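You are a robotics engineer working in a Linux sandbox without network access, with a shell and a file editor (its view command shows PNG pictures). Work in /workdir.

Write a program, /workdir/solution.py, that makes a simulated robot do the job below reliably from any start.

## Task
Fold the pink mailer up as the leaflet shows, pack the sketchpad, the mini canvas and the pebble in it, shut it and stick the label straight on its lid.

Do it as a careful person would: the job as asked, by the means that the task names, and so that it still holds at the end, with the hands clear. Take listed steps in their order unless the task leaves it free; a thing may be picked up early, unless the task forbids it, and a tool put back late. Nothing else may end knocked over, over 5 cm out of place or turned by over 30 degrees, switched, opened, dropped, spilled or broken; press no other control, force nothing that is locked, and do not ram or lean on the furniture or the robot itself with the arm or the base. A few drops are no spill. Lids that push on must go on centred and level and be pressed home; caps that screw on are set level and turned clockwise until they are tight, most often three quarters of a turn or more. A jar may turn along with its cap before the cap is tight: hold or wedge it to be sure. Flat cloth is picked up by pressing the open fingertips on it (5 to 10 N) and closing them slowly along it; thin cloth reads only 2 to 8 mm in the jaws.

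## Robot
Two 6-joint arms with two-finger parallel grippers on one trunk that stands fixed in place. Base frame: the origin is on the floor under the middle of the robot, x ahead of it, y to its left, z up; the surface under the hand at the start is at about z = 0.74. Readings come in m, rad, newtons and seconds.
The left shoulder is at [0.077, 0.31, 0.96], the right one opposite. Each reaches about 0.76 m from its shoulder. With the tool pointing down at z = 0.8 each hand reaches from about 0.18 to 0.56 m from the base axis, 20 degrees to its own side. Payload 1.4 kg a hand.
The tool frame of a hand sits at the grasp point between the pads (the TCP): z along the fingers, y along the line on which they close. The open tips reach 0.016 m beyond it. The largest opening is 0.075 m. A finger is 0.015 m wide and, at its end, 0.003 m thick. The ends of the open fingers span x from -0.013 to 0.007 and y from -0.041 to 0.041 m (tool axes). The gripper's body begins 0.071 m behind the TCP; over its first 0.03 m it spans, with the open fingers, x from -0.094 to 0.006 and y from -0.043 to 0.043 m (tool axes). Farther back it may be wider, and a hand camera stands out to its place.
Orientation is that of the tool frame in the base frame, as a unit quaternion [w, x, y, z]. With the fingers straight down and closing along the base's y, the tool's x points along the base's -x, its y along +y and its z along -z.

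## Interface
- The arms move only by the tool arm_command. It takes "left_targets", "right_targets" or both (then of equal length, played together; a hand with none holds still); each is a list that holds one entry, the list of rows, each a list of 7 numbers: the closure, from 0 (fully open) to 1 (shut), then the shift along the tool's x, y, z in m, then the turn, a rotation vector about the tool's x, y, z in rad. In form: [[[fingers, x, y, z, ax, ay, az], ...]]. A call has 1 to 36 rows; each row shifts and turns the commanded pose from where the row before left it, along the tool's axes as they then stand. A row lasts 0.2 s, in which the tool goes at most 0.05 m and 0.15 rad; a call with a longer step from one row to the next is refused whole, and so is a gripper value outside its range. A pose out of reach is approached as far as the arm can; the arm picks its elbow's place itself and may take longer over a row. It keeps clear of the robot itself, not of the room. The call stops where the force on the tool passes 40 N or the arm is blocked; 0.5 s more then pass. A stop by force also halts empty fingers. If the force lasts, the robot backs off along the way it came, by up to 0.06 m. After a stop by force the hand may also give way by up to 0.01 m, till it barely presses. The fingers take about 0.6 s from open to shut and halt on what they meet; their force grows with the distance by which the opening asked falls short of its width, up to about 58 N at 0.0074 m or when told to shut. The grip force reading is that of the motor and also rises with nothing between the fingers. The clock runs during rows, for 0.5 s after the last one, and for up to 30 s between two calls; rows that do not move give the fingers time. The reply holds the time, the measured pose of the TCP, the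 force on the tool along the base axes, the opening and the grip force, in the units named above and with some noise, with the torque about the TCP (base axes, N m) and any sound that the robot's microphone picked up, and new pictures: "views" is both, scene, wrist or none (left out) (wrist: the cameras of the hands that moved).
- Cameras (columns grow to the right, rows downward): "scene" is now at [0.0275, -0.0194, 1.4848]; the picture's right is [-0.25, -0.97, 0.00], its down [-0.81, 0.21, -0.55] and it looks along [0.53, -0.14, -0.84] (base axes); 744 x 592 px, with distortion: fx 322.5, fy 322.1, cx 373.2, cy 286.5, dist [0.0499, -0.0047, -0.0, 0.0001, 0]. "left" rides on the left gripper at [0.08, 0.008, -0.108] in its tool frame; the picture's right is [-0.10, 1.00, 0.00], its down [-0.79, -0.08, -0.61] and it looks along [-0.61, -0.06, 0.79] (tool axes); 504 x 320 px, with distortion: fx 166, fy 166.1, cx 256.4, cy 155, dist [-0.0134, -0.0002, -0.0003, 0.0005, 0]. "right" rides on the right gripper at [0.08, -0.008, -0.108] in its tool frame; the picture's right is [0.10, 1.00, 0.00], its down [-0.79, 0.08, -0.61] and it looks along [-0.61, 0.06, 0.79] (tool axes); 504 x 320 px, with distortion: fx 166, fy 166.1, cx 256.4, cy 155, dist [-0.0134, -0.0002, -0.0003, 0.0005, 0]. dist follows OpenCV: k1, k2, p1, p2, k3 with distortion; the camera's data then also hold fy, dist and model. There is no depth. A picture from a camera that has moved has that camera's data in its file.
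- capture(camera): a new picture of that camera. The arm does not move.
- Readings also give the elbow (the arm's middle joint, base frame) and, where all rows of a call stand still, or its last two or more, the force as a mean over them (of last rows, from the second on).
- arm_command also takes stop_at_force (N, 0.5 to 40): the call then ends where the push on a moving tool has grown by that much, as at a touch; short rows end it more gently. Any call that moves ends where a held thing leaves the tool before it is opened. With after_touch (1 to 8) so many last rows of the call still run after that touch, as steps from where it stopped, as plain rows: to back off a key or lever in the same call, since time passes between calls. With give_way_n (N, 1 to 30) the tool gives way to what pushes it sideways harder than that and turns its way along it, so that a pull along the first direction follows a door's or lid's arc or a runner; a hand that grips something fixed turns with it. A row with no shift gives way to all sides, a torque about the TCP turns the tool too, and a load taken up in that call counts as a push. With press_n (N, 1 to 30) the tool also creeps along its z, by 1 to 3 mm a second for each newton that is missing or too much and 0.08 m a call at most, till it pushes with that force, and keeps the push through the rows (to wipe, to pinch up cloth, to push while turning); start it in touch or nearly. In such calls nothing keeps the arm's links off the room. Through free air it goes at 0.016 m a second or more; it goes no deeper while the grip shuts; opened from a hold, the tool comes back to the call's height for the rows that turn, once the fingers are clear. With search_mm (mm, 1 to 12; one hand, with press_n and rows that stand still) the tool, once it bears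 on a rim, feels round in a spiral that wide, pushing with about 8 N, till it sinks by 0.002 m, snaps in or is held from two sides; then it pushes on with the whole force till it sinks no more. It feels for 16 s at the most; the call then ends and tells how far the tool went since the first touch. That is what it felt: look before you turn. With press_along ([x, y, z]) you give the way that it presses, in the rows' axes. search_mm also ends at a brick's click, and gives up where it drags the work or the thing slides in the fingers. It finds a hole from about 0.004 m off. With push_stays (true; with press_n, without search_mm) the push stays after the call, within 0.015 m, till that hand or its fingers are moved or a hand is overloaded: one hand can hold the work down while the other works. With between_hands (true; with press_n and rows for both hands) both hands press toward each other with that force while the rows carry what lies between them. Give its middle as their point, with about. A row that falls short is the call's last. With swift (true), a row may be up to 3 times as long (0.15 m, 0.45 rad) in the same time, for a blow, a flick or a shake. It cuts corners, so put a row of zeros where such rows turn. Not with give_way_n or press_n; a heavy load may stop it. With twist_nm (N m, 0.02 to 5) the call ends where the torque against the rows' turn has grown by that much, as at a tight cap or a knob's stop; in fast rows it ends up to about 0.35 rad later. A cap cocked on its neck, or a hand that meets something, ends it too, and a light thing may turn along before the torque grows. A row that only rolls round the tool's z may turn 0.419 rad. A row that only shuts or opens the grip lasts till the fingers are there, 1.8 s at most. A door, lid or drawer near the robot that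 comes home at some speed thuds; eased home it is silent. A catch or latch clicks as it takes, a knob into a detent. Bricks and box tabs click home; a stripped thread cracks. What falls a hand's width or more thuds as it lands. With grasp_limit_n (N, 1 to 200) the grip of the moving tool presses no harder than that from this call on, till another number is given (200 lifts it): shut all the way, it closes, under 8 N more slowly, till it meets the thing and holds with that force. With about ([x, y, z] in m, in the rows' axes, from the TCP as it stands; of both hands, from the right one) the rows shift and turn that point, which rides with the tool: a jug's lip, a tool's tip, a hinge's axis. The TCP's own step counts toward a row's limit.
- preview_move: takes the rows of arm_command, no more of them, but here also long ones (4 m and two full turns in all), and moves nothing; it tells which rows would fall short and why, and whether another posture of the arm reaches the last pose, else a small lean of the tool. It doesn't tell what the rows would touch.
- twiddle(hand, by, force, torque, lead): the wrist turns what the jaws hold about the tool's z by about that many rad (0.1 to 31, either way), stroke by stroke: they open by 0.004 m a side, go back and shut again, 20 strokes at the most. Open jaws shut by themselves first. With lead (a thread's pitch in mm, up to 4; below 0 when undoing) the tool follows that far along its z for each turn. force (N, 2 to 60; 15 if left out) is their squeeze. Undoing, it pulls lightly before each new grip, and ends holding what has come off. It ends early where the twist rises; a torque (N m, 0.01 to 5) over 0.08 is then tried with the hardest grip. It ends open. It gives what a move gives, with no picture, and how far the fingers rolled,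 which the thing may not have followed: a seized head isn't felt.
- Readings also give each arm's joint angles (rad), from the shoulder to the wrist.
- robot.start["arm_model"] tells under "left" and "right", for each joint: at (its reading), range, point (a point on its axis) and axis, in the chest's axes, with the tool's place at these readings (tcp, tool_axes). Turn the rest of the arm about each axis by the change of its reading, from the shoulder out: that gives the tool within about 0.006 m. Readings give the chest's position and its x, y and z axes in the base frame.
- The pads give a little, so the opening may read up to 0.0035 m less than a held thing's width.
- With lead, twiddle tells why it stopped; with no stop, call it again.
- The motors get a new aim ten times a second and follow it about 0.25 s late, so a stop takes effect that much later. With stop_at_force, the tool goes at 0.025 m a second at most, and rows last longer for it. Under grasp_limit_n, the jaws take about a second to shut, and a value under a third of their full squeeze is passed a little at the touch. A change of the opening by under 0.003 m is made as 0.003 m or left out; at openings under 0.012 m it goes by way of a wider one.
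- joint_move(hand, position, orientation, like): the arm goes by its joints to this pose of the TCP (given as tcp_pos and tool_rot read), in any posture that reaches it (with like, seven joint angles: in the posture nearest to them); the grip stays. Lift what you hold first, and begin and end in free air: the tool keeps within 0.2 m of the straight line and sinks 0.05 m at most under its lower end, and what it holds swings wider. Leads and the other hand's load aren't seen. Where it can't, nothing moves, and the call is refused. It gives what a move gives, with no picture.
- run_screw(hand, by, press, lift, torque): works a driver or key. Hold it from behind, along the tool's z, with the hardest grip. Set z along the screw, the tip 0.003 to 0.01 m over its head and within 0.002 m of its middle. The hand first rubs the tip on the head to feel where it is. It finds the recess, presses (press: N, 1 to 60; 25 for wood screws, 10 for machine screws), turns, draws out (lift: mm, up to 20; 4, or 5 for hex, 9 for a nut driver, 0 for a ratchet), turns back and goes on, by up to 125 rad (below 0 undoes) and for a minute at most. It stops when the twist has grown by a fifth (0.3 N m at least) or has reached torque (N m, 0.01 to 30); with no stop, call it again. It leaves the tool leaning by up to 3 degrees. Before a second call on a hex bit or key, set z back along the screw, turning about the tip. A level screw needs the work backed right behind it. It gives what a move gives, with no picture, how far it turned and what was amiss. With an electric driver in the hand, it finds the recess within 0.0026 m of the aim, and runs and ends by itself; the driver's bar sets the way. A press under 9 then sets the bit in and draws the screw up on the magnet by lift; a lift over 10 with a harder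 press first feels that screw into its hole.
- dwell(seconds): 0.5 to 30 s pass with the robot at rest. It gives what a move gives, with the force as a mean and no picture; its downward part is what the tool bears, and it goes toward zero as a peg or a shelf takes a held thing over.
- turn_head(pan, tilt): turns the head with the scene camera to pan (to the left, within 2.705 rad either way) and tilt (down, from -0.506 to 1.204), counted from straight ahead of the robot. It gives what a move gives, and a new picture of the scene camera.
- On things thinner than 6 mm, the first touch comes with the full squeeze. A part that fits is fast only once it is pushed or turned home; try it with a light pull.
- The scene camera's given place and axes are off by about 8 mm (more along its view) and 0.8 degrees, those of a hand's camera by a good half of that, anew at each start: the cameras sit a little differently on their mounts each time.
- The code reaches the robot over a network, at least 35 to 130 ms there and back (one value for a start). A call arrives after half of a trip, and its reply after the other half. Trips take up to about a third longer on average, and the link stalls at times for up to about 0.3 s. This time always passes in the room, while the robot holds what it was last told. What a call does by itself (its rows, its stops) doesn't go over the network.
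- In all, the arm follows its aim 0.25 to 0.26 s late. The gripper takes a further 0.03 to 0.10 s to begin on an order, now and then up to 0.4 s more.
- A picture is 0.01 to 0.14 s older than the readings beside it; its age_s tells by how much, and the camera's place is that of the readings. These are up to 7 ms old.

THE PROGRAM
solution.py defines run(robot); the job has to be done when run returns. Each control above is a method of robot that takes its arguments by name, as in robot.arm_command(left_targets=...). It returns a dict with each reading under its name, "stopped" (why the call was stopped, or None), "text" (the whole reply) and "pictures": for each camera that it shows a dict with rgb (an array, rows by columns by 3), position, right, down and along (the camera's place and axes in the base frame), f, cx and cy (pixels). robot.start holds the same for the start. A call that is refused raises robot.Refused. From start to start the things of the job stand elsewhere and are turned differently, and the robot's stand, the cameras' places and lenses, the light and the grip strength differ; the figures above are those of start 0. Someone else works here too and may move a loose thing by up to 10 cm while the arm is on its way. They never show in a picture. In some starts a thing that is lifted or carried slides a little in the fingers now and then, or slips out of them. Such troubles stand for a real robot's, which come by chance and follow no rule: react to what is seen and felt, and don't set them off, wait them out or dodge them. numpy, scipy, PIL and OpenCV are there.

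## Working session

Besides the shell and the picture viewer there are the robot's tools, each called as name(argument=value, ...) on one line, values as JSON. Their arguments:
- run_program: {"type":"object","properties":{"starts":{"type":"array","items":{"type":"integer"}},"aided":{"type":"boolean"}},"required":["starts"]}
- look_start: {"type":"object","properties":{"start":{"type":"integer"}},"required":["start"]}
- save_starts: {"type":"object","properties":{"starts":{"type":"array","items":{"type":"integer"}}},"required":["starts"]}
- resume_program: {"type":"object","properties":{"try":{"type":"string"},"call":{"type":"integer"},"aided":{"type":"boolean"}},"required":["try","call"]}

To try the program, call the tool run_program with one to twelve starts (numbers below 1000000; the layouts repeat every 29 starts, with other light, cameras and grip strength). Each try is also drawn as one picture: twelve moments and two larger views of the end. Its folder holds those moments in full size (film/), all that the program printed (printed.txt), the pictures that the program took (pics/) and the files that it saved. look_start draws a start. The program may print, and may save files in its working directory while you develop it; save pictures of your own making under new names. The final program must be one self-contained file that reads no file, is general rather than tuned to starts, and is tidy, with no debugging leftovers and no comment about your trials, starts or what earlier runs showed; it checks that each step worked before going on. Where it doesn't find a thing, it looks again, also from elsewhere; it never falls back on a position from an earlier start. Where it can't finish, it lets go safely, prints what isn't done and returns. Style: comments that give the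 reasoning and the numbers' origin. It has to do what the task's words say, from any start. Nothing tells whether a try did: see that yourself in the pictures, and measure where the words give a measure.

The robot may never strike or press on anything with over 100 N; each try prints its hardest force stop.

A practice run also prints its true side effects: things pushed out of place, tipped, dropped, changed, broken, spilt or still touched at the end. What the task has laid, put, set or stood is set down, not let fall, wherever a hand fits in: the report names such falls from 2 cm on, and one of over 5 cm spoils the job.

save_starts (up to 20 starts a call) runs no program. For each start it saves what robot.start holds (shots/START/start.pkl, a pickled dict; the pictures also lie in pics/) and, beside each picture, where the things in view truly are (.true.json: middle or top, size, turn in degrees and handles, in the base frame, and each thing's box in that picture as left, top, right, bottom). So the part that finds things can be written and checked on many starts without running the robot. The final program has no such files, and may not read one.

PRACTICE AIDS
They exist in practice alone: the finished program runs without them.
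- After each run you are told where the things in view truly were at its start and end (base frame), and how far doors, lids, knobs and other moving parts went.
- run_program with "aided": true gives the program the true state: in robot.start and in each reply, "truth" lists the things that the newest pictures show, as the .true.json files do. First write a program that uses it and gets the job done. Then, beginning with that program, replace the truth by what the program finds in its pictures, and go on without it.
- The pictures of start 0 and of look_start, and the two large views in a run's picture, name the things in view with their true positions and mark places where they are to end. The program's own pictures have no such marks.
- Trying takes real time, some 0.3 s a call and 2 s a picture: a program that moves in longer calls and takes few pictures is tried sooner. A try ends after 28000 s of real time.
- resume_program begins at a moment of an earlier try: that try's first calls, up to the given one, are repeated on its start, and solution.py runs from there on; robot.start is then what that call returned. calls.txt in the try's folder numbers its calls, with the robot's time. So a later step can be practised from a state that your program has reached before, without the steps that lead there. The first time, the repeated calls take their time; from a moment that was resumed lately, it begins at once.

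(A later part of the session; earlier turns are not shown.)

```bash
cd /workdir && cat src/motion.py
```

```text
# --------------------------------------------------------------------------------------------------------- waypoints

class Trouble(Exception):
    """A step can't be done, or hasn't gone as it should."""


OPEN = .075
HARD = 200                                   # the grasp limit that lifts the limit
TIP = np.array([.001, 0, .016])              # between the fingers' ends, in the tool's frame
FRONT = (0, -1, 0)


def downward(force):
    return 0, 0, -force


class Way:
    """A waypoint: the pose of the hand's point `at`, the opening asked of the jaws and the force wanted there."""

    def __init__(self, tip, at, grip, push=(0, 0, 0), speed=.2, turn=.65, wait=0):
        self.tip, self.at, self.grip, self.push = tip, np.asarray(at, float), grip, np.asarray(push, float)
        self.speed, self.turn, self.wait = speed, turn, wait

    @property
    def tcp(self):
        return self.tip @ pose(p=-self.at)


def way_to(tcp, grip, **pace):
    return Way(tcp @ pose(p=TIP), TIP, grip, **pace)


def way(frame, tip, camera, lean=(0, 0), finger=None, gap=OPEN, grip=None, push=(0, 0, 0), back=0, **pace):
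    """The waypoint for fingers that point down at tip, with everything given in the frame's axes.

    The camera is on the side that `camera` names and the hand leans by so many degrees towards X and Y. tip is the end
    of the finger on the side that `finger` names, or else the middle between the two, `back` up from their ends. The
    jaws are `gap` apart, though they may be told to go to `grip`.
    """
    R = rot([0, math.radians(lean[0]), 0]) @ rot([-math.radians(lean[1]), 0, 0]) @ axes(-UP, camera)
    side = 0 if finger is None else np.sign(R[:, 1] @ finger)
    return Way(frame @ pose(R, tip), TIP + [0, side * gap / 2, -back], gap if grip is None else grip,
               frame[:3, :3] @ np.asarray(push, float), **pace)


def pair(frame, a, b, camera, lean, share=0, grip=None, push=(0, 0, 0), **pace):
    """The waypoint with one fingertip at a and the other at b; the push acts at that share of the way from a to b."""
    a, b = np.asarray(a, float), np.asarray(b, float)
    gap, line = length(b - a), unit(b - a)
    z = cross(line, camera)
    R = axes(-np.sign(z[2]) * z, cross(z, line))
    R = R @ rot([0, -math.radians(np.dot(lean, unit(R[:2, 0]))), 0])
    return Way(frame @ pose(R, a + share * (b - a)), TIP + [0, (share - .5) * gap * np.sign(R[:, 1] @ line), 0],
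               gap if grip is None else grip, frame[:3, :3] @ np.asarray(push, float), **pace)


# ----------------------------------------------------------------------------------------------------------- one arm

# The joints are springs with friction: their stiffness (N m / rad) and how far (rad) each trails a slow command. A force
# is made by commanding as far beyond the touch as the springs need for it, which the noisy force reading can't upset.
STIFFNESS = np.array([80., 80., 80., 10., 10., 10.])
DEAD_BAND = np.array([.004, .011, .009, .005, .007, .006])

# The joints' readings are off by some degrees, most at the wrist. Pictures show that the hand's place is nevertheless read
# truly, to 1 mm, where it points down at this spot (for the left arm), so the error is reckoned from there.
HOME = np.array([.345, .3, .8])

# Balls that stand for the arm: three on the forearm, one on a motor that juts from the wrist, two on the wrist, and these
# in the tool's frame for the gripper, its camera and its fingers. Against the trunk's shelf they have radii of their own.
HAND_BALLS = np.array([[-.044, 0, -.125], [-.044, 0, -.085], [.08, 0, -.108], [-.022, 0, -.04], [-.003, 0, 0]])
RADII = np.array([.06, .05, .04, .034, .063, .047, .047, .05, .025, .03, .006])
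APART = RADII + [0, 0, 0, 0, -.006, .008, .012, .012, 0, 0, 0]      # the controller keeps the hands' bodies farther apart
SHELF, SHELF_RADII = np.array([[-1, -.461, 0], [.201, .461, .86]]), np.array([.063, .047, .047, .009, -.002, .018, -.01])
# The corners of the gripper's body and of the camera, which reach the table first when the hand leans.
CORNERS = np.array(list(itertools.product((-.094, .006), (-.043, .043), (-.071, -.101)))
                   + list(itertools.product((.06, .1), (-.025, .025), (-.09, -.125))))


def hand_gap(tcp, opening, points):
    """How far the nearest of the points is from the fingers, the gripper's body and the camera, or a little less.

    A finger is straight on the camera's side, slopes at 45 degrees on the other, and thickens outwards.
    """
    P = (points - tcp[:3, 3]) @ tcp[:3, :3]
    P = P[(P * P).sum(axis=1) < .25 ** 2]
    x, y, up = P[:, 0], abs(P[:, 1]), TIP[2] - P[:, 2]
    beyond = y - opening / 2
    finger = np.max([x - .0065, (-.004 - up - x) / 1.41, -up, up - .087, -beyond,
                     beyond - np.interp(up, (0, .02, .045), (.003, .006, .015))], axis=0)
    body = np.max([x - .006, -.094 - x, y - .045, .087 - up, up - .19], axis=0)
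    camera = np.max([-x, x - .1, y - .025, .106 - up, up - .141], axis=0)
    return np.min([finger, body, camera], initial=.1)


def ball_gap(centres, radii, points):
    return (np.sqrt(cdist(centres, points, 'sqeuclidean').min(axis=1, initial=1)) - radii).min()


def row_between(start, goal, grip):
    step = inv(start) @ goal
    return [float(np.clip(1 - grip / OPEN, 0, 1)), *step[:3, 3].tolist(), *rotvec(step[:3, :3]).tolist()]


class Arm:
    """One arm. Poses are where the hand really is, as far as pictures have shown; only `told` is in the motors' terms."""

    def __init__(self, side, start):
        self.side, self.s = side, 1 if side == 'right' else -1
        self.offsets, self.shift, self.rest = np.zeros(6), np.zeros(3), np.eye(4)
        self.home = joints(self.s, pose(axes(-UP, (-1, 0, 0)), HOME * [1, -self.s, 1]))
        self.read(start)
        self.rebase(self.opening)
        self.mount, self.mount_errors = inv(self.told) @ View(start['pictures'][side]).pose, []
        self.hold, self.let_go = None, None  # how it holds the mailer, and how to let go of it
        self.load, self.put_back = 0, None   # the radius of what it carries, and how to be rid of that

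    def read(self, reply):
        self.q = np.delete(reply[self.side + '_joint angles'], 2)
        self.opening = reply[self.side + '_opening']

    def pose_at(self, q):
        return pose(p=self.shift) @ linkage(self.s, q + self.offsets).tool @ self.rest

    def solve(self, tcp):
        return joints(self.s, pose(p=-self.shift) @ tcp @ inv(self.rest)) - self.offsets

    def sensitivity(self):
        """How the hand shifts and turns with each joint's offset."""
        here, home = (jacobian(links, links.tool[:3, 3]) for links in (linkage(self.s, q + self.offsets) for q in (self.q, self.home)))
        return np.vstack([here[:3] - home[:3], here[3:]])

    @property
    def tcp(self):
        return self.pose_at(self.q)

    @property
    def lag(self):
        """From the last waypoint to where its point of the hand has come to rest."""
        return apply(self.tcp, self.aim.at) - self.aim.tip[:3, 3]

    def rebase(self, grip):
        """Goes on from where the hand stands, as the controller does after a stop, give or take some millimetres."""
        self.told, self.grip, self.exact = linkage(self.s, self.q).tool, grip, False
        self.aim, self.q_aim, self.lead = way_to(self.tcp, grip), self.q, np.zeros(6)

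    def correct(self, change):
        """Takes in what a picture has told: six offsets of the joints, then a shift and a turn of the hand."""
        self.offsets, self.rest = self.offsets + change[:6], self.rest @ nudge(change[6:])
        self.shift = (linkage(self.s, self.home).tool - linkage(self.s, self.home + self.offsets).tool)[:3, 3]
        self.aim.tip = self.pose_at(self.q_aim) @ pose(p=self.aim.at)

    def balls(self, q):
        tool, (_, _, elbow, wrist, centre, _), hinges = linkage(self.s, q)
        return np.vstack([elbow, (2 * elbow + wrist) / 3, (elbow + 2 * wrist) / 3, centre - .058 * self.s * hinges[4], wrist, centre,
                          apply(tool, HAND_BALLS)])

    def give(self, q, at, push):
        """How far the joints yield when the hand's point `at` pushes with that force, and which share of it they can make.

        The controller may take the arm for blocked once its command is some 0.11 m or 0.32 rad ahead.
        """
        if not push.any():
            return 0, 1
        links = linkage(self.s, q + self.offsets)
        J = jacobian(links, apply(links.tool, at))
        change = push @ J[:3] / STIFFNESS
        share = 1 / max(1, length(J[:3] @ change) / .097, length(J[3:] @ change) / .275)
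        return share * change, share

    def plan(self, ways):
        """Cuts the waypoints up into rows. Returns these, as (opening, pose to tell), and the state after them."""
        rows, q, told, A, grip = [], self.q_aim, self.told, self.aim, self.aim.grip
        lead = np.clip(self.lead + 2 * (q - self.q), -DEAD_BAND, DEAD_BAND)
        for B in ways:
            count = max(min(steps(T, B.tip, .2 * B.speed, .2 * B.turn) for T in (A.tip, A.tcp @ pose(p=B.at))),
                        math.ceil(abs(B.grip - A.grip) / .03), math.ceil(length(B.push - A.push) / 8))
            # The touch may come late, and at over 0.045 m/s it would be a knock. So a push sets in slowly.
            touch = B.push.any() and not A.push.any()
            if touch:
                count = max(count, math.ceil(1 + length(B.push) / 4 + (B.tip - A.tip)[:3, 3] @ unit(B.push) / .009))
            for u in np.arange(1, count + 1) / count:
                at, before = A.at + u * (B.at - A.at), q
                q = self.solve(between(A.tip, B.tip, u) @ pose(p=-at))
                lead = np.clip(lead + 3 * (q - before), -DEAD_BAND, DEAD_BAND)
                beyond = q + lead + self.give(q, at, A.push + u ** (1 + .7 * touch) * (B.push - A.push))[0]
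                goal = linkage(self.s, np.clip(beyond, RANGES[:, 0] + .01, RANGES[:, 1] - .01)).tool
                # The jaws don't make changes of under 3 mm truly, so small ones are saved up.
                wanted = A.grip + u * (B.grip - A.grip)
                if u == 1 or min(abs(wanted - grip), abs(wanted - B.grip)) >= .004:
                    grip = wanted
                parts = steps(told, goal, .048, .145)
                rows += [(grip, between(told, goal, (k + 1) / parts)) for k in range(parts)]
                told = goal
            rows += rows[-1:] * B.wait
            A = B
        return rows, (A, q, lead)

    def row(self, grip, goal):
        row = row_between(self.told, goal, grip)
        self.grip, self.told = grip, goal
        return row

    def resume(self, rows):
        """The rest of a move that was stopped, led in from where the hand has been left."""
        (grip, goal), self.told, self.exact = rows[0], linkage(self.s, self.q).tool, False
        count = steps(self.told, goal, .03, .12)
        return [(grip, between(self.told, goal, (k + 1) / count)) for k in range(count)] + rows[1:]


# ----------------------------------------------------------------------------------------------------------- the rig

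class Rig:
    """The robot and what is known of its surroundings. It carries moves out or, while rehearsing, only weighs them."""

    def __init__(self, robot):
        self.robot, self.heard, self.labelled, self.failed = robot, '', False, collections.defaultdict(list)
        self.arms = self.left, self.right = Arm('left', robot.start), Arm('right', robot.start)
        self.box, self.desk = Mailer((.45, -.15, -90)), Desk()      # somewhere ahead, till it has been found
        self.doubt, self.head_error = np.diag(DOUBT ** 2), np.eye(4)
        self.rehearsing, self.ease, self.floor, self.slack, self.why = False, 1, 0, 0, ''

    def other(self, arm):
        return self.left if arm is self.right else self.right

    def call(self, control, **arguments):
        try:
            reply = getattr(self.robot, control)(**arguments)
        except self.robot.Refused as refusal:
            for arm in self.arms:
                arm.rebase(arm.grip)
            raise Trouble(f'refused: {refusal}') from None
        self.heard += ''.join(re.findall(r'heard:.*', reply['text']))
        for arm in self.arms:
            if arm.side + '_opening' in reply:
                arm.read(reply)
        return reply

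    # Rehearsing

    def need(self, room, least, plenty, why):
        """Notes how much room a rehearsed move has for something: an ease of 0 at the least, of 1 where it has plenty."""
        ease = (room - least) / (plenty - least) + self.slack
        if self.rehearsing and ease < self.ease:
            self.ease, self.why = ease, why
            if ease <= self.floor:
                raise Trouble('no room: ' + why)

    def ease_of(self, step, *arguments, floor=0):
        """Goes through a step without moving. Returns its least ease, or 0 as soon as that is no more than floor."""
        saved = [(part, dict(vars(part))) for part in (self, self.box, self.desk, *self.arms)]
        self.rehearsing, self.ease, self.floor = True, 1, floor
        try:
            step(self, *arguments)
            return self.ease
        except Trouble:
            return 0
        finally:
            why = self.why
            for part, state in saved:
                vars(part).update(state)
            self.why = why

    def choose(self, step, options, costs=None):
        """The arguments for which the step has most ease; a cost of 1 halves that. Without costs, earlier ones are cheaper."""
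        options = list(options)
        weights = .5 ** (np.linspace(0, 1, len(options)) if costs is None else np.asarray(costs))
        if self.failed[step.__name__]:
            weights = weights * [.4 ** self.failed[step.__name__].count(str(option)) for option in options]
        least, most = (self.floor, self.ease) if self.rehearsing else (0, 1)
        best, merit = None, 0
        for k in np.argsort(-weights, kind='stable'):
            if merit >= most * weights[k]:
                break
            ease = self.ease_of(step, *options[k], floor=max(least, merit / weights[k]))
            if ease > 0:
                best, merit = options[k], min(ease, most) * weights[k]
        if best is None and not (self.rehearsing or self.slack):
            # Rather than give up, it uses up the safety margins.
            self.slack = .35
            try:
                return self.choose(step, options, costs)
            finally:
                self.slack = 0
        if best is None:
            raise Trouble(f'no room to {step.__name__.replace("_", " ")}: {self.why}')
        trace_choice(self, step, best)  #dev
        return best

    def do(self, step, options, costs=None):
        """Carries a step out in the best of its ways. A way that fails, or comes to nothing, costs more the next time."""
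        best, result = self.choose(step, options, costs), False
        try:
            result = step(self, *best)
        finally:
            if result is False and not self.rehearsing:
                self.failed[step.__name__].append(str(best))

    def trunk_gap(self, balls):
        outside = np.maximum(0, np.maximum(SHELF[0] - balls[4:], balls[4:] - SHELF[1]))
        return (np.linalg.norm(outside, axis=1) - SHELF_RADII).min()

    def arms_gap(self, arm, balls):
        # The controller keeps the commanded poses apart too, and that of a hand that pushes lies well beyond it.
        other = self.other(arm)
        postures = [other.q_aim] + [other.q_aim + other.give(other.q_aim, other.aim.at, other.aim.push)[0]] * bool(other.aim.push.any())
        return min((cdist(balls, other.balls(q)) - APART[:, None] - APART).min() for q in postures)

    def weigh(self, arm, w):
        """Rehearses one waypoint. The hand's way round the card is part of each step; the forearm's is checked here."""
        tcp = w.tcp
        q = arm.solve(tcp)
        change, share = arm.give(q, w.at, w.push)
        beyond = q + change
        self.need(share, .48, .66, 'the push is too weak')
        # A nearly straight elbow and a wrist near its singular poses follow their commands badly.
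        stretch = (UPPER_ARM + FOREARM) * (1 - math.cos(max(0, min(q[2], beyond[2]) - STRAIGHT_ELBOW) / 2))
        self.need(stretch if stretch > .0015 else -1, .003, .025, 'out of reach')
        self.need(min((np.minimum(q, beyond) - RANGES[:, 0]).min(), (RANGES[:, 1] - np.maximum(q, beyond)).min()), .04, .16, 'a joint ends')
        self.need(min(q[4], math.pi - q[4]), .25, .4, 'the wrist is singular')
        balls = arm.balls(beyond)
        self.need(self.trunk_gap(balls), .008, .025, 'the trunk')
        self.need(self.arms_gap(arm, balls), .003, .022, 'the other arm')
        self.need(apply(tcp, CORNERS)[:, 2].min() - TABLE, .005, .013, 'the table')
        things, balls = self.desk.points, arm.balls(q + arm.offsets) + arm.shift
        gap = max(w.grip, 2 * abs(w.at[1]))
        self.need(min(hand_gap(tcp, gap, things), ball_gap(balls[:6], RADII[:6], things)), -.002, .018, 'other things')
        self.need(ball_gap(balls[1:5], RADII[1:5] - .015, self.box.points()), .003, .018, 'the mailer')
        arm.q_aim, arm.aim = q, w

    # Moving

    def crowded(self, arm, rows):
        """Whether the controller would halt these rows before the other arm; the balls tell that only to 2 cm."""
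        if length(self.other(arm).told[:3, 3] - rows[-1][1][:3, 3]) > .4:
            return False
        goals = [arm.told] + [goal for _, goal in rows[::-math.ceil(len(rows) / 36)][::-1]]
        targets = [row_between(a, b, arm.grip) for a, b in zip(goals, goals[1:])]
        return 'other arm' in self.call('preview_move', **{arm.side + '_targets': [targets]})['text']

    def dodged(self, arm, w):
        """The waypoint with the hand leaning 3 degrees away from the other arm, if it is near that."""
        balls, others = arm.balls(arm.solve(w.tcp)), self.other(arm).balls(self.other(arm).q_aim)
        gaps = cdist(balls, others) - APART[:, None] - APART
        i, j = np.unravel_index(gaps.argmin(), gaps.shape)
        turn = rot(.05 * (gaps[i, j] < .06) * unit(cross(balls[i] - w.tip[:3, 3], balls[i] - others[j])))
        return Way(pose(turn @ w.tip[:3, :3], w.tip[:3, 3]), w.at, w.grip, w.push, w.speed, w.turn, w.wait)

    def move(self, arm, *ways, squeeze=None):
        """Takes a hand through waypoints, in straight lines. squeeze is the grasp limit from now on."""
        if self.rehearsing:
            for w in ways:
                self.weigh(arm, w)
            return
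        rows, state = arm.plan(ways)
        for _ in range(4):
            if not self.crowded(arm, rows):
                break
            print('DODGE', self.robot.n)  #dev
            ways = [self.dodged(arm, w) for w in ways]
            rows, state = arm.plan(ways)
        queues, upsets = {arm: rows}, 0
        while queues:
            count = min(36, max(map(len, queues.values())))
            arguments = {'grasp_limit_n': squeeze} if squeeze and len(queues) == 1 else {}
            for a, rows in queues.items():
                arguments[a.side + '_targets'] = [[a.row(*row) for row in (rows + rows[-1:] * count)[:count]]]
            reply = self.call('arm_command', **arguments)
            upset = re.search(rf'row (\d+)(.*left the tool| .{self.other(arm).side} hand.: the force)', reply['stopped'] or '')
            short = re.search(r'out of reach.*?row (\d+).*short by ([\d.]+) m and ([\d.]+) rad', reply['text'])
            if upset and not arm.load and upsets < 4:
                # Card that slides from between the pads ends a call as a lost grip does, and so does a jolt to the hand that
                # holds the box. Both hands then stop pushing.
                queues = {a: a.resume(queues.get(a, [])[int(upset[1]):] or [(a.grip, a.told)]) for a in self.arms}
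                upsets += 1
            elif short and not reply['stopped'] and float(short[2]) < .008 and float(short[3]) < .11 and upsets < 4:
                # A row that falls short ends the call too. If it is by little, the rest of the move is still good.
                done, upsets = int(short[1]), upsets + 1
                for a, rows in queues.items():
                    (a.grip, a.told), a.exact = rows[:done][-1], False
                queues = {a: rows[done:] for a, rows in queues.items() if rows[done:]}
            elif reply['stopped'] or 'out of reach' in reply['text']:
                for a in self.arms if reply['stopped'] else queues:
                    a.rebase(a.grip)
                trace(self, arm, reply)  #dev
                raise Trouble(reply['stopped'] or 'out of reach')
            else:
                queues = {a: rows[count:] for a, rows in queues.items() if rows[count:]}
        arm.aim, arm.q_aim, arm.lead = state
        trace(self, arm, reply)  #dev

    def trimmed(self, arm, w):
        """The waypoint, moved against the error with which the hand has reached its last one."""
        if not self.rehearsing:
            w.tip[:3, 3] -= arm.lag
        return w

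    def clasp(self, arm, opening, squeeze=HARD):
        """Moves the jaws alone; such a row lasts till they are there."""
        if not self.rehearsing:
            reply = self.call('arm_command', grasp_limit_n=squeeze, **{arm.side + '_targets': [[arm.row(opening, arm.told)]]})
            trace(self, arm, reply)  #dev
        arm.aim = Way(arm.aim.tip, arm.aim.at, opening, arm.aim.push)

    def free_room(self, arm, q, opening, points):
        """The least gap between the arm and anything at all, for moves through the air."""
        tcp, balls = arm.pose_at(q), arm.balls(q)
        tip = apply(tcp, TIP)
        return min(hand_gap(tcp, opening, points), ball_gap(balls[:6], RADII[:6] - .01, points),
                   ball_gap([tip], arm.load, points) if arm.load else 1, self.trunk_gap(balls), self.arms_gap(arm, balls),
                   apply(tcp, CORNERS)[:, 2].min() - TABLE, tip[2] - opening / 2 * abs(tcp[2, 1]) - TABLE)

    def route(self, arm, goal, opening):
        """Joint angles that lead to the goal through the air: straight, or by way of higher poses at either end."""
        points = np.vstack([self.desk.points, self.box.points()])
        ends = [(arm.pose_at(q), self.free_room(arm, q, opening, points)) for q in (arm.q_aim, goal)]

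        def sound(q):
            return (q > RANGES[:, 0] + .03).all() and (q < RANGES[:, 1] - .03).all() and .2 < q[4] < 2.95

        def above(q, tcp):
            shifts = [h * way_out for h in (.04, .09, .16) for way_out in (UP, -tcp[:3, 2])]
            shifts += [h * UP - .07 * self.box.frame[:3, 1] for h in (.02, .08)]
            return [tuple(p) for p in [q] + [arm.solve(pose(p=d) @ tcp) for d in shifts] if p is q or sound(p)]

        def line(a, b, step=.035):
            # Each joint counts with its lever to the farthest part of the hand.
            return np.linspace(a, b, 2 + int(abs(np.subtract(b, a)) @ [.5, .5, .4, .25, .2, .1] / step))

        @functools.lru_cache(maxsize=None)
        def spare(a, b):
            # 3 cm are wanted, since the arm cuts corners, but near the ends no more than these have themselves.
            least = 1
            for q in line(a, b):
                p = arm.pose_at(q)[:3, 3]
                wanted = min(.03, *(gap + .3 * length(p - tcp[:3, 3]) for tcp, gap in ends)) - .004
                least = min(least, self.free_room(arm, q, opening, points) - wanted)
            return least

        # Between the two ends, the hand may also pass a pose that is drawn in and up, or one beside the box and before its lid.
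        yaw, *_, roll = (arm.q_aim + goal) / 2
        beside = arm.solve(pose(between(ends[0][0], ends[1][0], .5)[:3, :3], apply(self.box.frame, [arm.s * .13, -.06, .2])))
        highs = [(), *(((yaw, lift, 1.4, 1.2, 1.57, roll),) for lift in (.3, 0))] + [(tuple(beside),)] * bool(sound(beside))
        routes = [(tuple(arm.q_aim), a, *high, b, tuple(goal))
                  for a in above(arm.q_aim, ends[0][0]) for b in above(goal, ends[1][0]) for high in highs]
        routes.sort(key=lambda route: sum(len(line(a, b)) for a, b in zip(route, route[1:]) if a != b))
        best, most = None, -np.inf
        for route in routes:
            least = 0
            for leg in sorted(zip(route, route[1:]), key=lambda leg: len(line(*leg))):
                least = min(least, spare(*leg)) if least > most else least
            if least > most:
                best, most = route, least
            if most >= 0:
                break
        trace_route(self, arm, best, most)  #dev
        return [line(a, b, .06)[1:] for a, b in zip(best, best[1:]) if a != b]

    def travel(self, arm, w):
        if self.rehearsing:
            return self.weigh(arm, w)
        opening = arm.opening if arm.load else w.grip
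        legs = self.route(arm, arm.solve(w.tcp), max(arm.opening, opening))
        ways = [way_to(arm.pose_at(q), arm.aim.grip if leg is legs[0] and len(legs) > 1 else w.grip, speed=.22, turn=.7)
                for leg in legs for q in leg]
        self.move(arm, *ways[:-1], Way(w.tip, w.at, w.grip, speed=.1, turn=.4), squeeze=None if arm.load else HARD)
        if not arm.exact:
            # Rows only add to the commanded pose. A joint move sets it outright, which settles what a stop left open.
            x, y, z, scalar = Rotation.from_matrix(arm.told[:3, :3]).as_quat()
            self.call('joint_move', hand=arm.side, position=arm.told[:3, 3].tolist(), orientation=[scalar, x, y, z],
                      like=np.insert(arm.q_aim, 2, 0).tolist())
            arm.exact = True

    def park(self, arm):
        """Takes an arm aside, clear of the work and of the head camera's view."""
        w = way(np.eye(4), [.23, -arm.s * .49, .97], (-1, 0, 0), gap=OPEN, grip=arm.aim.grip)
        if length(arm.aim.tip[:3, 3] - w.tip[:3, 3]) > .03:
            if self.rehearsing:
                arm.q_aim, arm.aim = arm.solve(w.tcp), w
            else:
                self.travel(arm, w)

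    def jump(self, arm, w):
        """Brings a hand to a waypoint through the air, after the other one has made way, unless that one is at work."""
        other = self.other(arm)
        self.release(arm)
        if not (other.let_go or other.load):
            self.park(other)
        self.travel(arm, w)

    def release(self, *arms):
        for arm in arms:
            let_go, arm.let_go, arm.hold = arm.let_go, None, None
            if let_go:
                let_go()
```

```bash
cd /workdir && cat src/main.py src/model.py src/place.py
```

```text
# ----------------------------------------------------------------------------------------------------------- the job

def next_step(G):
    """The first thing that the state of the job still calls for: (what it is, how often it may be tried, the step).

    The places wished for are those at which both arms reach that step best.
    """
    box = G.box
    if -1 not in box.locked:
        if rolled(box.angle, -1):
            return 'locking the left side', 5, lambda G: arrange(G, (.4, -.12, -110), roll_left)
        if flat_jobs(box):
            return 'creasing the blank', 16, crease_blank
        if not hooked(box, -1):
            return 'raising the left flap', 4, lambda G: arrange(G, (.42, -.15, -85), hook_left)
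        if not creased(box, -1):
            return 'creasing the left flap', 4, lambda G: arrange(G, (.42, -.15, -90), lambda G: crease_side(G, -1, G.arms))
        if box.angle['front'] < 28:
            return 'raising the front wall', 5, lambda G: arrange(G, (.425, -.14, -80), raise_front)
        return 'locking the left side', 5, lock_left
    for s in box.locked:
        if s not in box.pressed:
            return 'pressing the sides home', 2, lambda G: press_home(G, s)
    if 1 not in box.locked:
        return 'locking the right side', 6, lambda G: with_holder(G, -1, (.42, -.15, -90), lock_right, (-25, -32))
    for name in GOODS:
        if name in G.desk.things:
            return 'packing the ' + name, 8, lambda G: pack_goods(G, name)
    if box.angle['lid'] < 80:
        if box.angle['tuck'] < 30:
            return 'folding the tuck flap', 4, lambda G: with_holder(G, 1, (.44, -.18, -80), tuck_in)
        for s, wish in ((-1, (.375, -.08, -90)), (1, (.385, -.1, -103))):
            if box.angle['wing', s] < 85:
                return 'folding the wings', 8, lambda G: with_holder(G, -s, wish, lambda G: wing_in(G, s))
        return 'shutting the lid', 6, shut_for_label
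    if 'label' in G.desk.things:
        return 'laying the label', 4, lambda G: label_box(G, label_grips(G))
    if not G.labelled:
        return 'pressing the label on', 3, press_label
    return None


def let_go(G):
    """Takes both hands off whatever they hold or touch: the one at work first, and again if the other one was in its way."""
    for arm in 2 * sorted(G.arms, key=lambda arm: arm.let_go is not None):
        try:
            if arm.load and holds_goods(G, arm):
                arm.rebase(0)
                G.move(arm, way_to(pose(p=.05 * UP) @ arm.tcp, 0))
                arm.put_back()
            elif arm.let_go:
                G.release(arm)
            elif apply(arm.tcp, TIP)[2] < TABLE + .14:
                arm.rebase(arm.grip)
                withdraw(G, arm, min(OPEN, arm.opening + .02), .05)
        except Trouble as trouble:
            print('  letting go:', trouble)
        arm.load = 0
    G.desk.heed()


def regroup(G):
    """After trouble: lets go, and finds out anew where the mailer is and how it has been left."""
    let_go(G)
    box = G.box
    if not box.locked and box.angle['front'] > 12:
        # Walls that neither a hand nor a rolled side holds have fallen back, and the blank may have rocked onto its lid.
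        front = min(box.angle['front'], 46)
        fallen = [{'front': front, 'back': back, 'base': base} for back, base in ((42, 0), (42, 42), (20, 20), (0, 0))]
        box.expect({**dict.fromkeys(NAMES[5:], 5), **box.loose, 'front': 8, 'back': 8, 'base': 5},
                   *[{**guess, **walls} for guess in box.guesses
                     for walls in ([{'front': 84, 'back': 84}] if rolled({**box.angle, **guess}, -1) else fallen)])
    box.bend(box.guesses[0])
    find_mailer(G, 40)
    # Some shapes look alike from the head, so a hand's camera has the last word.
    box.expect(box.loose, {}, *box.guesses)
    x, y, _ = box.place
    G.do(overview, [(G.right, x - dx, y - dy, lean) for dy in (.12, .2) for dx in (.05, .1) for lean in (-20, 0)])
    check(G, G.right)


def clear_hands(G):
    let_go(G)
    for arm in G.arms:
        try:
            G.park(arm)
        except Trouble as trouble:
            print('  clearing the hands:', trouble)


def run(robot):
    G, tries, lost = Rig(robot), collections.Counter(), survey
    G, tries, lost = begin(G, tries, lost)  #dev
    while True:
        what, allowed, step = ('looking round', 12, lost) if lost else next_step(G) or (None, 0, None)
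        G.mark(what, tries, lost)  #dev
        tries[what] += 1
        if tries[what] > allowed:
            clear_hands(G)
            return print(f'not done: stuck at {what}' if step else 'done')
        try:
            step(G)
            lost = None
        except Trouble as trouble:
            print(f'{what}: {trouble}')
            lost = lost or regroup


# -------------------------------------------------------------------------------------------------------- the mailer

TABLE = .74
CARD, SIDE_WALL = .003, .0098                # the latter is the outer wall, the ears and the inner wall
WALL = {-1: 'front', 1: 'back'}


def ear(t, s):
    return WALL[t] + ' ear', s


def panels():
    """The flat blank in mm, as measured in close pictures of it.

    name: (parent, a point of the crease, the way the panel extends from it, its cut edges as chains of points)
    The base has an angle too: the lid's weight rocks it up about its back crease when the back wall is part way up.
    """
    def mirrored(chain):
        return [(-x, y) for x, y in chain[::-1]]

    def corners(*points):
        return [[p] for p in points]

    front = [(90, -122)] + [(10 * cos(a), -122 + 10 * sin(a)) for a in (0, 30, 60)]
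    tuck = [(77.5, 236.6)] + [(57.5 + 20 * cos(a), 275 + 20 * sin(a)) for a in (0, 22.5, 45, 67.5, 90)]
    blank = {'base': (None, (0, 59), (0, -1), corners((93.1, -59), (93.1, 59), (-93.1, 59), (-93.1, -59))),
             'front': ('base', (0, -59), (0, -1), [[(90, -59)], front + [(0, -112)] + mirrored(front), [(-90, -59)]]),
             'back': ('base', (0, 59), (0, 1), corners((90, 59), (90, 121.5), (-90, 121.5), (-90, 59))),
             'lid': ('back', (0, 121.5), (0, 1), corners((82, 121.5), (82, 236.6), (-82, 236.6), (-82, 121.5))),
             'tuck': ('lid', (0, 236.6), (0, 1), [tuck + mirrored(tuck)])}
    back_ear = [(90, 61), (145.7, 61), (145.7, 104), (122, 120), (90, 120)]
    wing = [(82, 125), (100, 133), (117, 146), (130, 160), (137, 174), (137, 212), (82, 230)]
    for s in (-1, 1):
        for name, parent, x, chains in [
                ('front ear', 'front', 90, [[(x, -y) for x, y in back_ear]]),
                ('back ear', 'back', 90, [back_ear]),
                ('outer', 'base', 93.1, [[(93.1, -60.5), (156.3, -60.5)], [(156.3, 60.5), (93.1, 60.5)]]),
                ('top', ('outer', s), 156.3, corners((156.3, -60.5), (163.1, -56), (163.1, 56), (156.3, 60.5))),
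                ('inner', ('top', s), 163.1, [[(163.1, -56), (225.2, -54), (225.2, 54), (163.1, 56)]]),
                ('wing', 'lid', 82, [wing])]:
            blank[name, s] = parent, (s * x, 0), (s, 0), [[(s * px, py) for px, py in chain] for chain in chains]
    return blank


PANELS = panels()
NAMES = list(PANELS)
OUTLINES = [np.vstack(chains) / 1000 for *_, chains in PANELS.values()]
SLOTS = [[(s * x, t * y) for x, y in ((85, 20), (85, 44), (88.5, 44), (88.5, 20), (85, 20))]
         for s in (-1, 1) for t in (-1, 1)]


def inside(points, outline):
    """Which of the points lie within the polygon (by counting crossings)."""
    a, b = outline, np.roll(outline, 1, axis=0)
    x, y = points[:, :1], points[:, 1:2]
    passes = (a[:, 1] > y) != (b[:, 1] > y)
    return (passes & (x < a[:, 0] + (y - a[:, 1]) * (b[:, 0] - a[:, 0]) / (b[:, 1] - a[:, 1] + 1e-12))).sum(1) % 2 == 1


def around(outline, step):
    """Points along a polygon, at most a step apart."""
    return np.vstack([np.linspace(a, b, 1 + int(length(b - a) / step), endpoint=False)
                      for a, b in zip(outline, np.roll(outline, -1, axis=0))])


def spread_over(outline, step):
    """Points on a polygon's rim and within it, with z = 0."""
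    lines = [np.arange(low + step, high - step / 2, step) for low, high in zip(outline.min(axis=0), outline.max(axis=0))]
    grid = np.dstack(np.meshgrid(*lines)).reshape(-1, 2)
    return np.pad(np.vstack([around(outline, step), grid[inside(grid, outline)]]), ((0, 0), (0, 1)))


def rectangle(width, depth):
    return np.array([(1, 1), (-1, 1), (-1, -1), (1, -1)]) * [width / 2, depth / 2]


SURFACES = [spread_over(outline, .018) for outline in OUTLINES]


def panel_poses(angles):
    """The pose of each panel's middle plane in the mailer's frame, for the creases' angles in the order of NAMES."""
    poses = {}
    for (name, (parent, point, outward, _)), angle in zip(PANELS.items(), angles):
        R = rot(math.radians(angle) * np.array([outward[1], -outward[0], 0.]))
        p = np.array([*point, 0]) / 1000
        poses[name] = poses.get(parent, pose(p=[0, 0, CARD / 2])) @ pose(R, p - R @ p)
    return np.array(list(poses.values()))


def card_points(angles):
    return np.vstack([apply(T, points) for T, points in zip(panel_poses(angles), SURFACES)])


def on_table(x, y, yaw):
    return pose(spin(yaw), [x, y, TABLE])


def place_of(T):
    return np.array([T[0, 3], T[1, 3], heading_of(T)])


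def rolled(angle, s):
    return angle['outer', s] > 75


def rest_after(bend):
    """Where a crease springs back to: it is elastic up to 23 degrees and keeps two thirds of what goes beyond."""
    return max(0, .68 * (bend - 23))


class Mailer:
    """What is known of the mailer: its place (x, y, heading of its X) and the angles of its creases."""

    def __init__(self, place):
        self.place, self.angle = np.array(place, float), dict.fromkeys(NAMES, 0.)
        self.locked, self.pressed = (), ()          # the sides whose tabs have clicked, and have been pressed home
        self.loose, self.guesses = {}, [{}]

    @property
    def frame(self):
        return on_table(*self.place)

    def bend(self, angles):
        self.angle = {**self.angle, **angles}

    def expect(self, loose, *guesses):
        """Notes which angles the coming move puts in doubt, and how it may leave them: as it should, or otherwise."""
        self.loose, self.guesses = loose, [*guesses, {name: self.angle[name] for name in loose}]

    def points(self, frame=None):
        return apply(self.frame if frame is None else frame, card_points(tuple(self.angle.values())))


# ------------------------------------------------------------------------------------- holding and moving the mailer

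PITCHES = (0, -8, 8, -16, 16, -24, -32)      # a hand's lean towards the lid, the likelier ones first


def withdraw(G, arm, gap, back):
    """Takes the push off, opens the jaws to that gap and draws the hand back along its fingers."""
    tcp = arm.aim.tcp
    G.move(arm, way_to(tcp, arm.aim.grip), way_to(tcp, gap), way_to(tcp @ pose(p=-back * UP), gap), squeeze=HARD)


def press(G, arm, force):
    G.move(arm, Way(arm.aim.tip, arm.aim.at, arm.aim.grip, downward(force)))


def on_wall(t, wall, y, z):
    """Y and Z of an ear's point that is y from its wall and z up it, when that wall is raised by so many degrees."""
    return t * (.059 + z * cos(wall) - y * sin(wall)), CARD / 2 + z * sin(wall) + y * cos(wall)


def on_ear(box, s, t, wall, pitch, up=0, opened=False, **pace):
    """The waypoint for a grip on an ear's middle. Open jaws straddle the ear where it leans at rest."""
    Y, Z = on_wall(t, wall, .036, .036)
    X = .0905 + opened * cos(box.angle[ear(t, s)]) * np.interp(wall, (0, 90), (.046, .034))
    return way(box.frame, [s * X, Y + up * sin(pitch), Z + up * cos(pitch)], FRONT, (0, pitch),
               gap=opened * np.interp(wall, (0, 90), (.05, .032)), **pace)


def confirm_grip(G, arm, what, least=.0006, most=.005):
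    if not G.rehearsing and not least < arm.opening < most and not FAKE:
        raise Trouble(what + ' is not in the jaws')


def at_side(box, s, Y, pitch):
    """Makes waypoints for work on a side wall.

    The fingertips are at p and q, each given as (inwards from the wall's crease, up); the push slopes down from inwards.
    """
    def W(p, q, force=0, slope=90, **pace):
        a, b = ([s * (.0931 - inwards), Y, Z] for inwards, Z in (p, q))
        return pair(box.frame, a, b, FRONT, (0, pitch), push=force * np.array([-s * cos(slope), 0, -sin(slope)]), **pace)
    return W


def card_gap(G, frame):
    return min(.05, cKDTree(G.desk.points).query(G.box.points(frame), distance_upper_bound=.05)[0].min())


def weigh_place(G, frame, relief=0):
    """Rehearses the mailer itself at a place: clear of other things, and with no more than a corner of its base off the table."""
    G.need(card_gap(G, frame), .004 - relief / 8, .025 - relief, 'the card meets things')
    G.need(min(map(G.desk.margin, apply(frame, spread_over(OUTLINES[0], 1)))), -.03, .015, "the table's edge")


def slide(G, arm, place):
    """Slides the mailer, which the hand holds, to a new place. The pads hold it rigidly, so it follows the hand."""
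    hand, goal = inv(G.box.frame) @ arm.aim.tip, on_table(*place)
    count = steps(arm.aim.tip, goal @ hand, .04, .2)
    tips = [between(arm.aim.tip, goal @ hand, (k + 1) / count) for k in range(count)]
    if G.rehearsing:
        # Card that lies near other things can't be farther from them as it sets out.
        relief = np.clip(.025 - card_gap(G, G.box.frame), 0, .02)
        for k, tip in enumerate(tips):
            G.box.place = place_of(tip @ inv(hand))
            weigh_place(G, G.box.frame, relief * (1 - (k + 1) / count))
            G.move(arm, Way(tip, arm.aim.at, arm.aim.grip))
    else:
        press(G, arm, 0)
        before = inv(arm.tcp) @ G.box.frame
        G.move(arm, Way(tips[-1], arm.aim.at, arm.aim.grip, speed=.09, turn=.35))
        G.box.place = place_of(arm.tcp @ before)
        G.doubt[30:, 30:] += np.diag([.004, .004, 2]) ** 2
    G.box.place[2] = place[2] + wrap(G.box.place[2] - place[2])


def drag(G, arm, s, t, pitch, place):
    """Moves the blank by an ear that stands."""
    box, loose = G.box, {ear(t, s): 6, WALL[t]: 3}

    def W(*height_and_jaws, **pace):
        return on_ear(box, s, t, box.angle[WALL[t]] - t * box.angle['base'], pitch, *height_and_jaws, **pace)

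    G.jump(arm, W(.06, True, wait=1))
    look(G, arm, .006, loose)
    G.move(arm, W(.03, True), W(0, True, speed=.08), W(wait=1))
    confirm_grip(G, arm, 'the ear')
    slide(G, arm, place)
    G.move(arm, W(0, True), W(.06, True, wait=1))
    look(G, arm, .006, loose)


def on_side(box, s, pitch, Z, gap, **pace):
    """The waypoint astride a rolled side wall, near its front, out of the lid's way."""
    return at_side(box, s, -.027, pitch)([.0034 + gap / 2, Z], [.0034 - gap / 2, Z], share=.5, **pace)


def side_release(G, arm, s, pitch):
    W = functools.partial(on_side, G.box, s, pitch)
    return lambda: G.move(arm, W(.046, SIDE_WALL, grip=0), W(.046, .03), W(.12, .035))


def hold_side(G, arm, s, pitch):
    W = functools.partial(on_side, G.box, s, pitch)
    if arm.hold == (s, pitch):
        return
    G.release(G.other(arm))
    G.jump(arm, W(.11, .045, wait=1))
    look(G, arm, .008, {'lid': 3, ('wing', s): 3})
    card = G.box.points()
    G.need(hand_gap(W(.046, .02).tcp, .02, card[card[:, 2] > TABLE + .08]), .005, .011, 'the lid')
    G.move(arm, W(.08, .035), W(.046, .035, speed=.1), W(.046, SIDE_WALL, grip=0, wait=2))
    confirm_grip(G, arm, 'the side wall', .004, .016)
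    arm.hold, arm.let_go = (s, pitch), side_release(G, arm, s, pitch)


def carry(G, arm, s, pitch, place):
    hold_side(G, arm, s, pitch)
    slide(G, arm, place)
    G.release(arm)


def remoteness(place, other):
    """How far apart two places of the mailer are; 5 cm count as much as 25 degrees."""
    return length((np.asarray(place) - other) / (.05, .05, 25))


def transfer(G, goal):
    """Brings the mailer to a place, in stages if one grip doesn't reach all the way."""
    for stage_count in range(3):
        here = G.box.place
        if remoteness(here, goal) < (.4 if stage_count else .1):
            return
        sides = [s for s in WALL if rolled(G.box.angle, s)]
        if sides:
            step, grips = carry, [(G.arms[s > 0], s, pitch) for pitch in (-30, -22, -38, -44) for s in sides]
        else:
            step, grips = drag, [(arm, s, t, pitch) for pitch in (-8, -20, 5) for t in (1, -1) for s in (1, -1)
                                 for arm in G.arms[::-1] if G.box.angle[ear(t, s)] > 55 and (t > 0 or G.box.angle['base'] < 5)]
        stages = [here + np.multiply(share, goal - here) for share in (1, (1, 1, .4), (.4, .4, 1), .5, (1, 0, .5), (0, 1, .5))]
        G.do(step, [(*grip, stage) for stage in stages for grip in grips],
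             [2 * (stage is not stages[0]) + .3 * remoteness(stage, goal) + .7 * k / len(grips)
              for stage in stages for k in range(len(grips))])
    G.need(1 - remoteness(G.box.place, goal), 0, .5, 'the mailer can not be brought there')


def places_near(G, wish):
    """Places for the mailer and their costs, which grow with the distance from the wish; staying put saves a move."""
    places = [wish + np.array(d) for d in itertools.product((-.06, -.04, -.02, 0, .02, .04), np.arange(-.24, .07, .03),
                                                            np.arange(-45, 46, 9))]
    return [G.box.place] + places, np.array([.35 * remoteness(G.box.place, wish) - .4]
                                            + [.35 * remoteness(place, wish) for place in places])


def best_place(G, wish, step):
    """The place near the wish at which a step, which takes it as its argument, has most ease."""
    places, costs = places_near(G, wish)
    best, = G.choose(step, [(place,) for place in places], costs)
    if G.ease_of(step, best) < .3:
        # Where room is scarce, a finer search round that place finds some more.
        shifts = list(itertools.product((0, -.01, .01), (0, -.015, .015), (0, -4.5, 4.5)))[1:]
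        best, = G.choose(step, [(best,)] + [(best + shift,) for shift in shifts], [-.2] + [0] * len(shifts))
    return best


def make_room(G, wish, work):
    """Brings the mailer to the place nearest to the wish that gives room for some work."""
    def work_at(G, place):
        G.box.place = place
        work(G)

    def bring_there(G, place):
        if place is not G.box.place:
            weigh_place(G, on_table(*place))
        G.need(G.ease_of(work_at, place, floor=G.floor) - G.slack, 0, 1, G.why)
        transfer(G, place)

    transfer(G, best_place(G, wish, bring_there))


def arrange(G, wish, work):
    make_room(G, wish, work)
    work(G)


def with_holder(G, s, wish, work, pitches=(-35, -42, -28)):
    """The same for work during which the other hand holds the side s; that hand also brings the box there."""
    arm = G.arms[s > 0]

    def hold_there(G, pitch, place):
        hold_side(G, arm, s, pitch)
        if remoteness(place, G.box.place) > .2:
            slide(G, arm, place)
        press(G, arm, 8)
        work(G)

    def hold_it(G):
        G.do(hold_there, [(pitch, G.box.place) for pitch in pitches])

    places, costs = places_near(G, wish)
    try:
        best = G.choose(hold_there, [(pitch, place) for pitch in pitches for place in places],
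                        np.concatenate([costs + .25 * k for k in range(len(pitches))]))
    except Trouble:
        return arrange(G, wish, hold_it)
    hold_there(G, *best)
```

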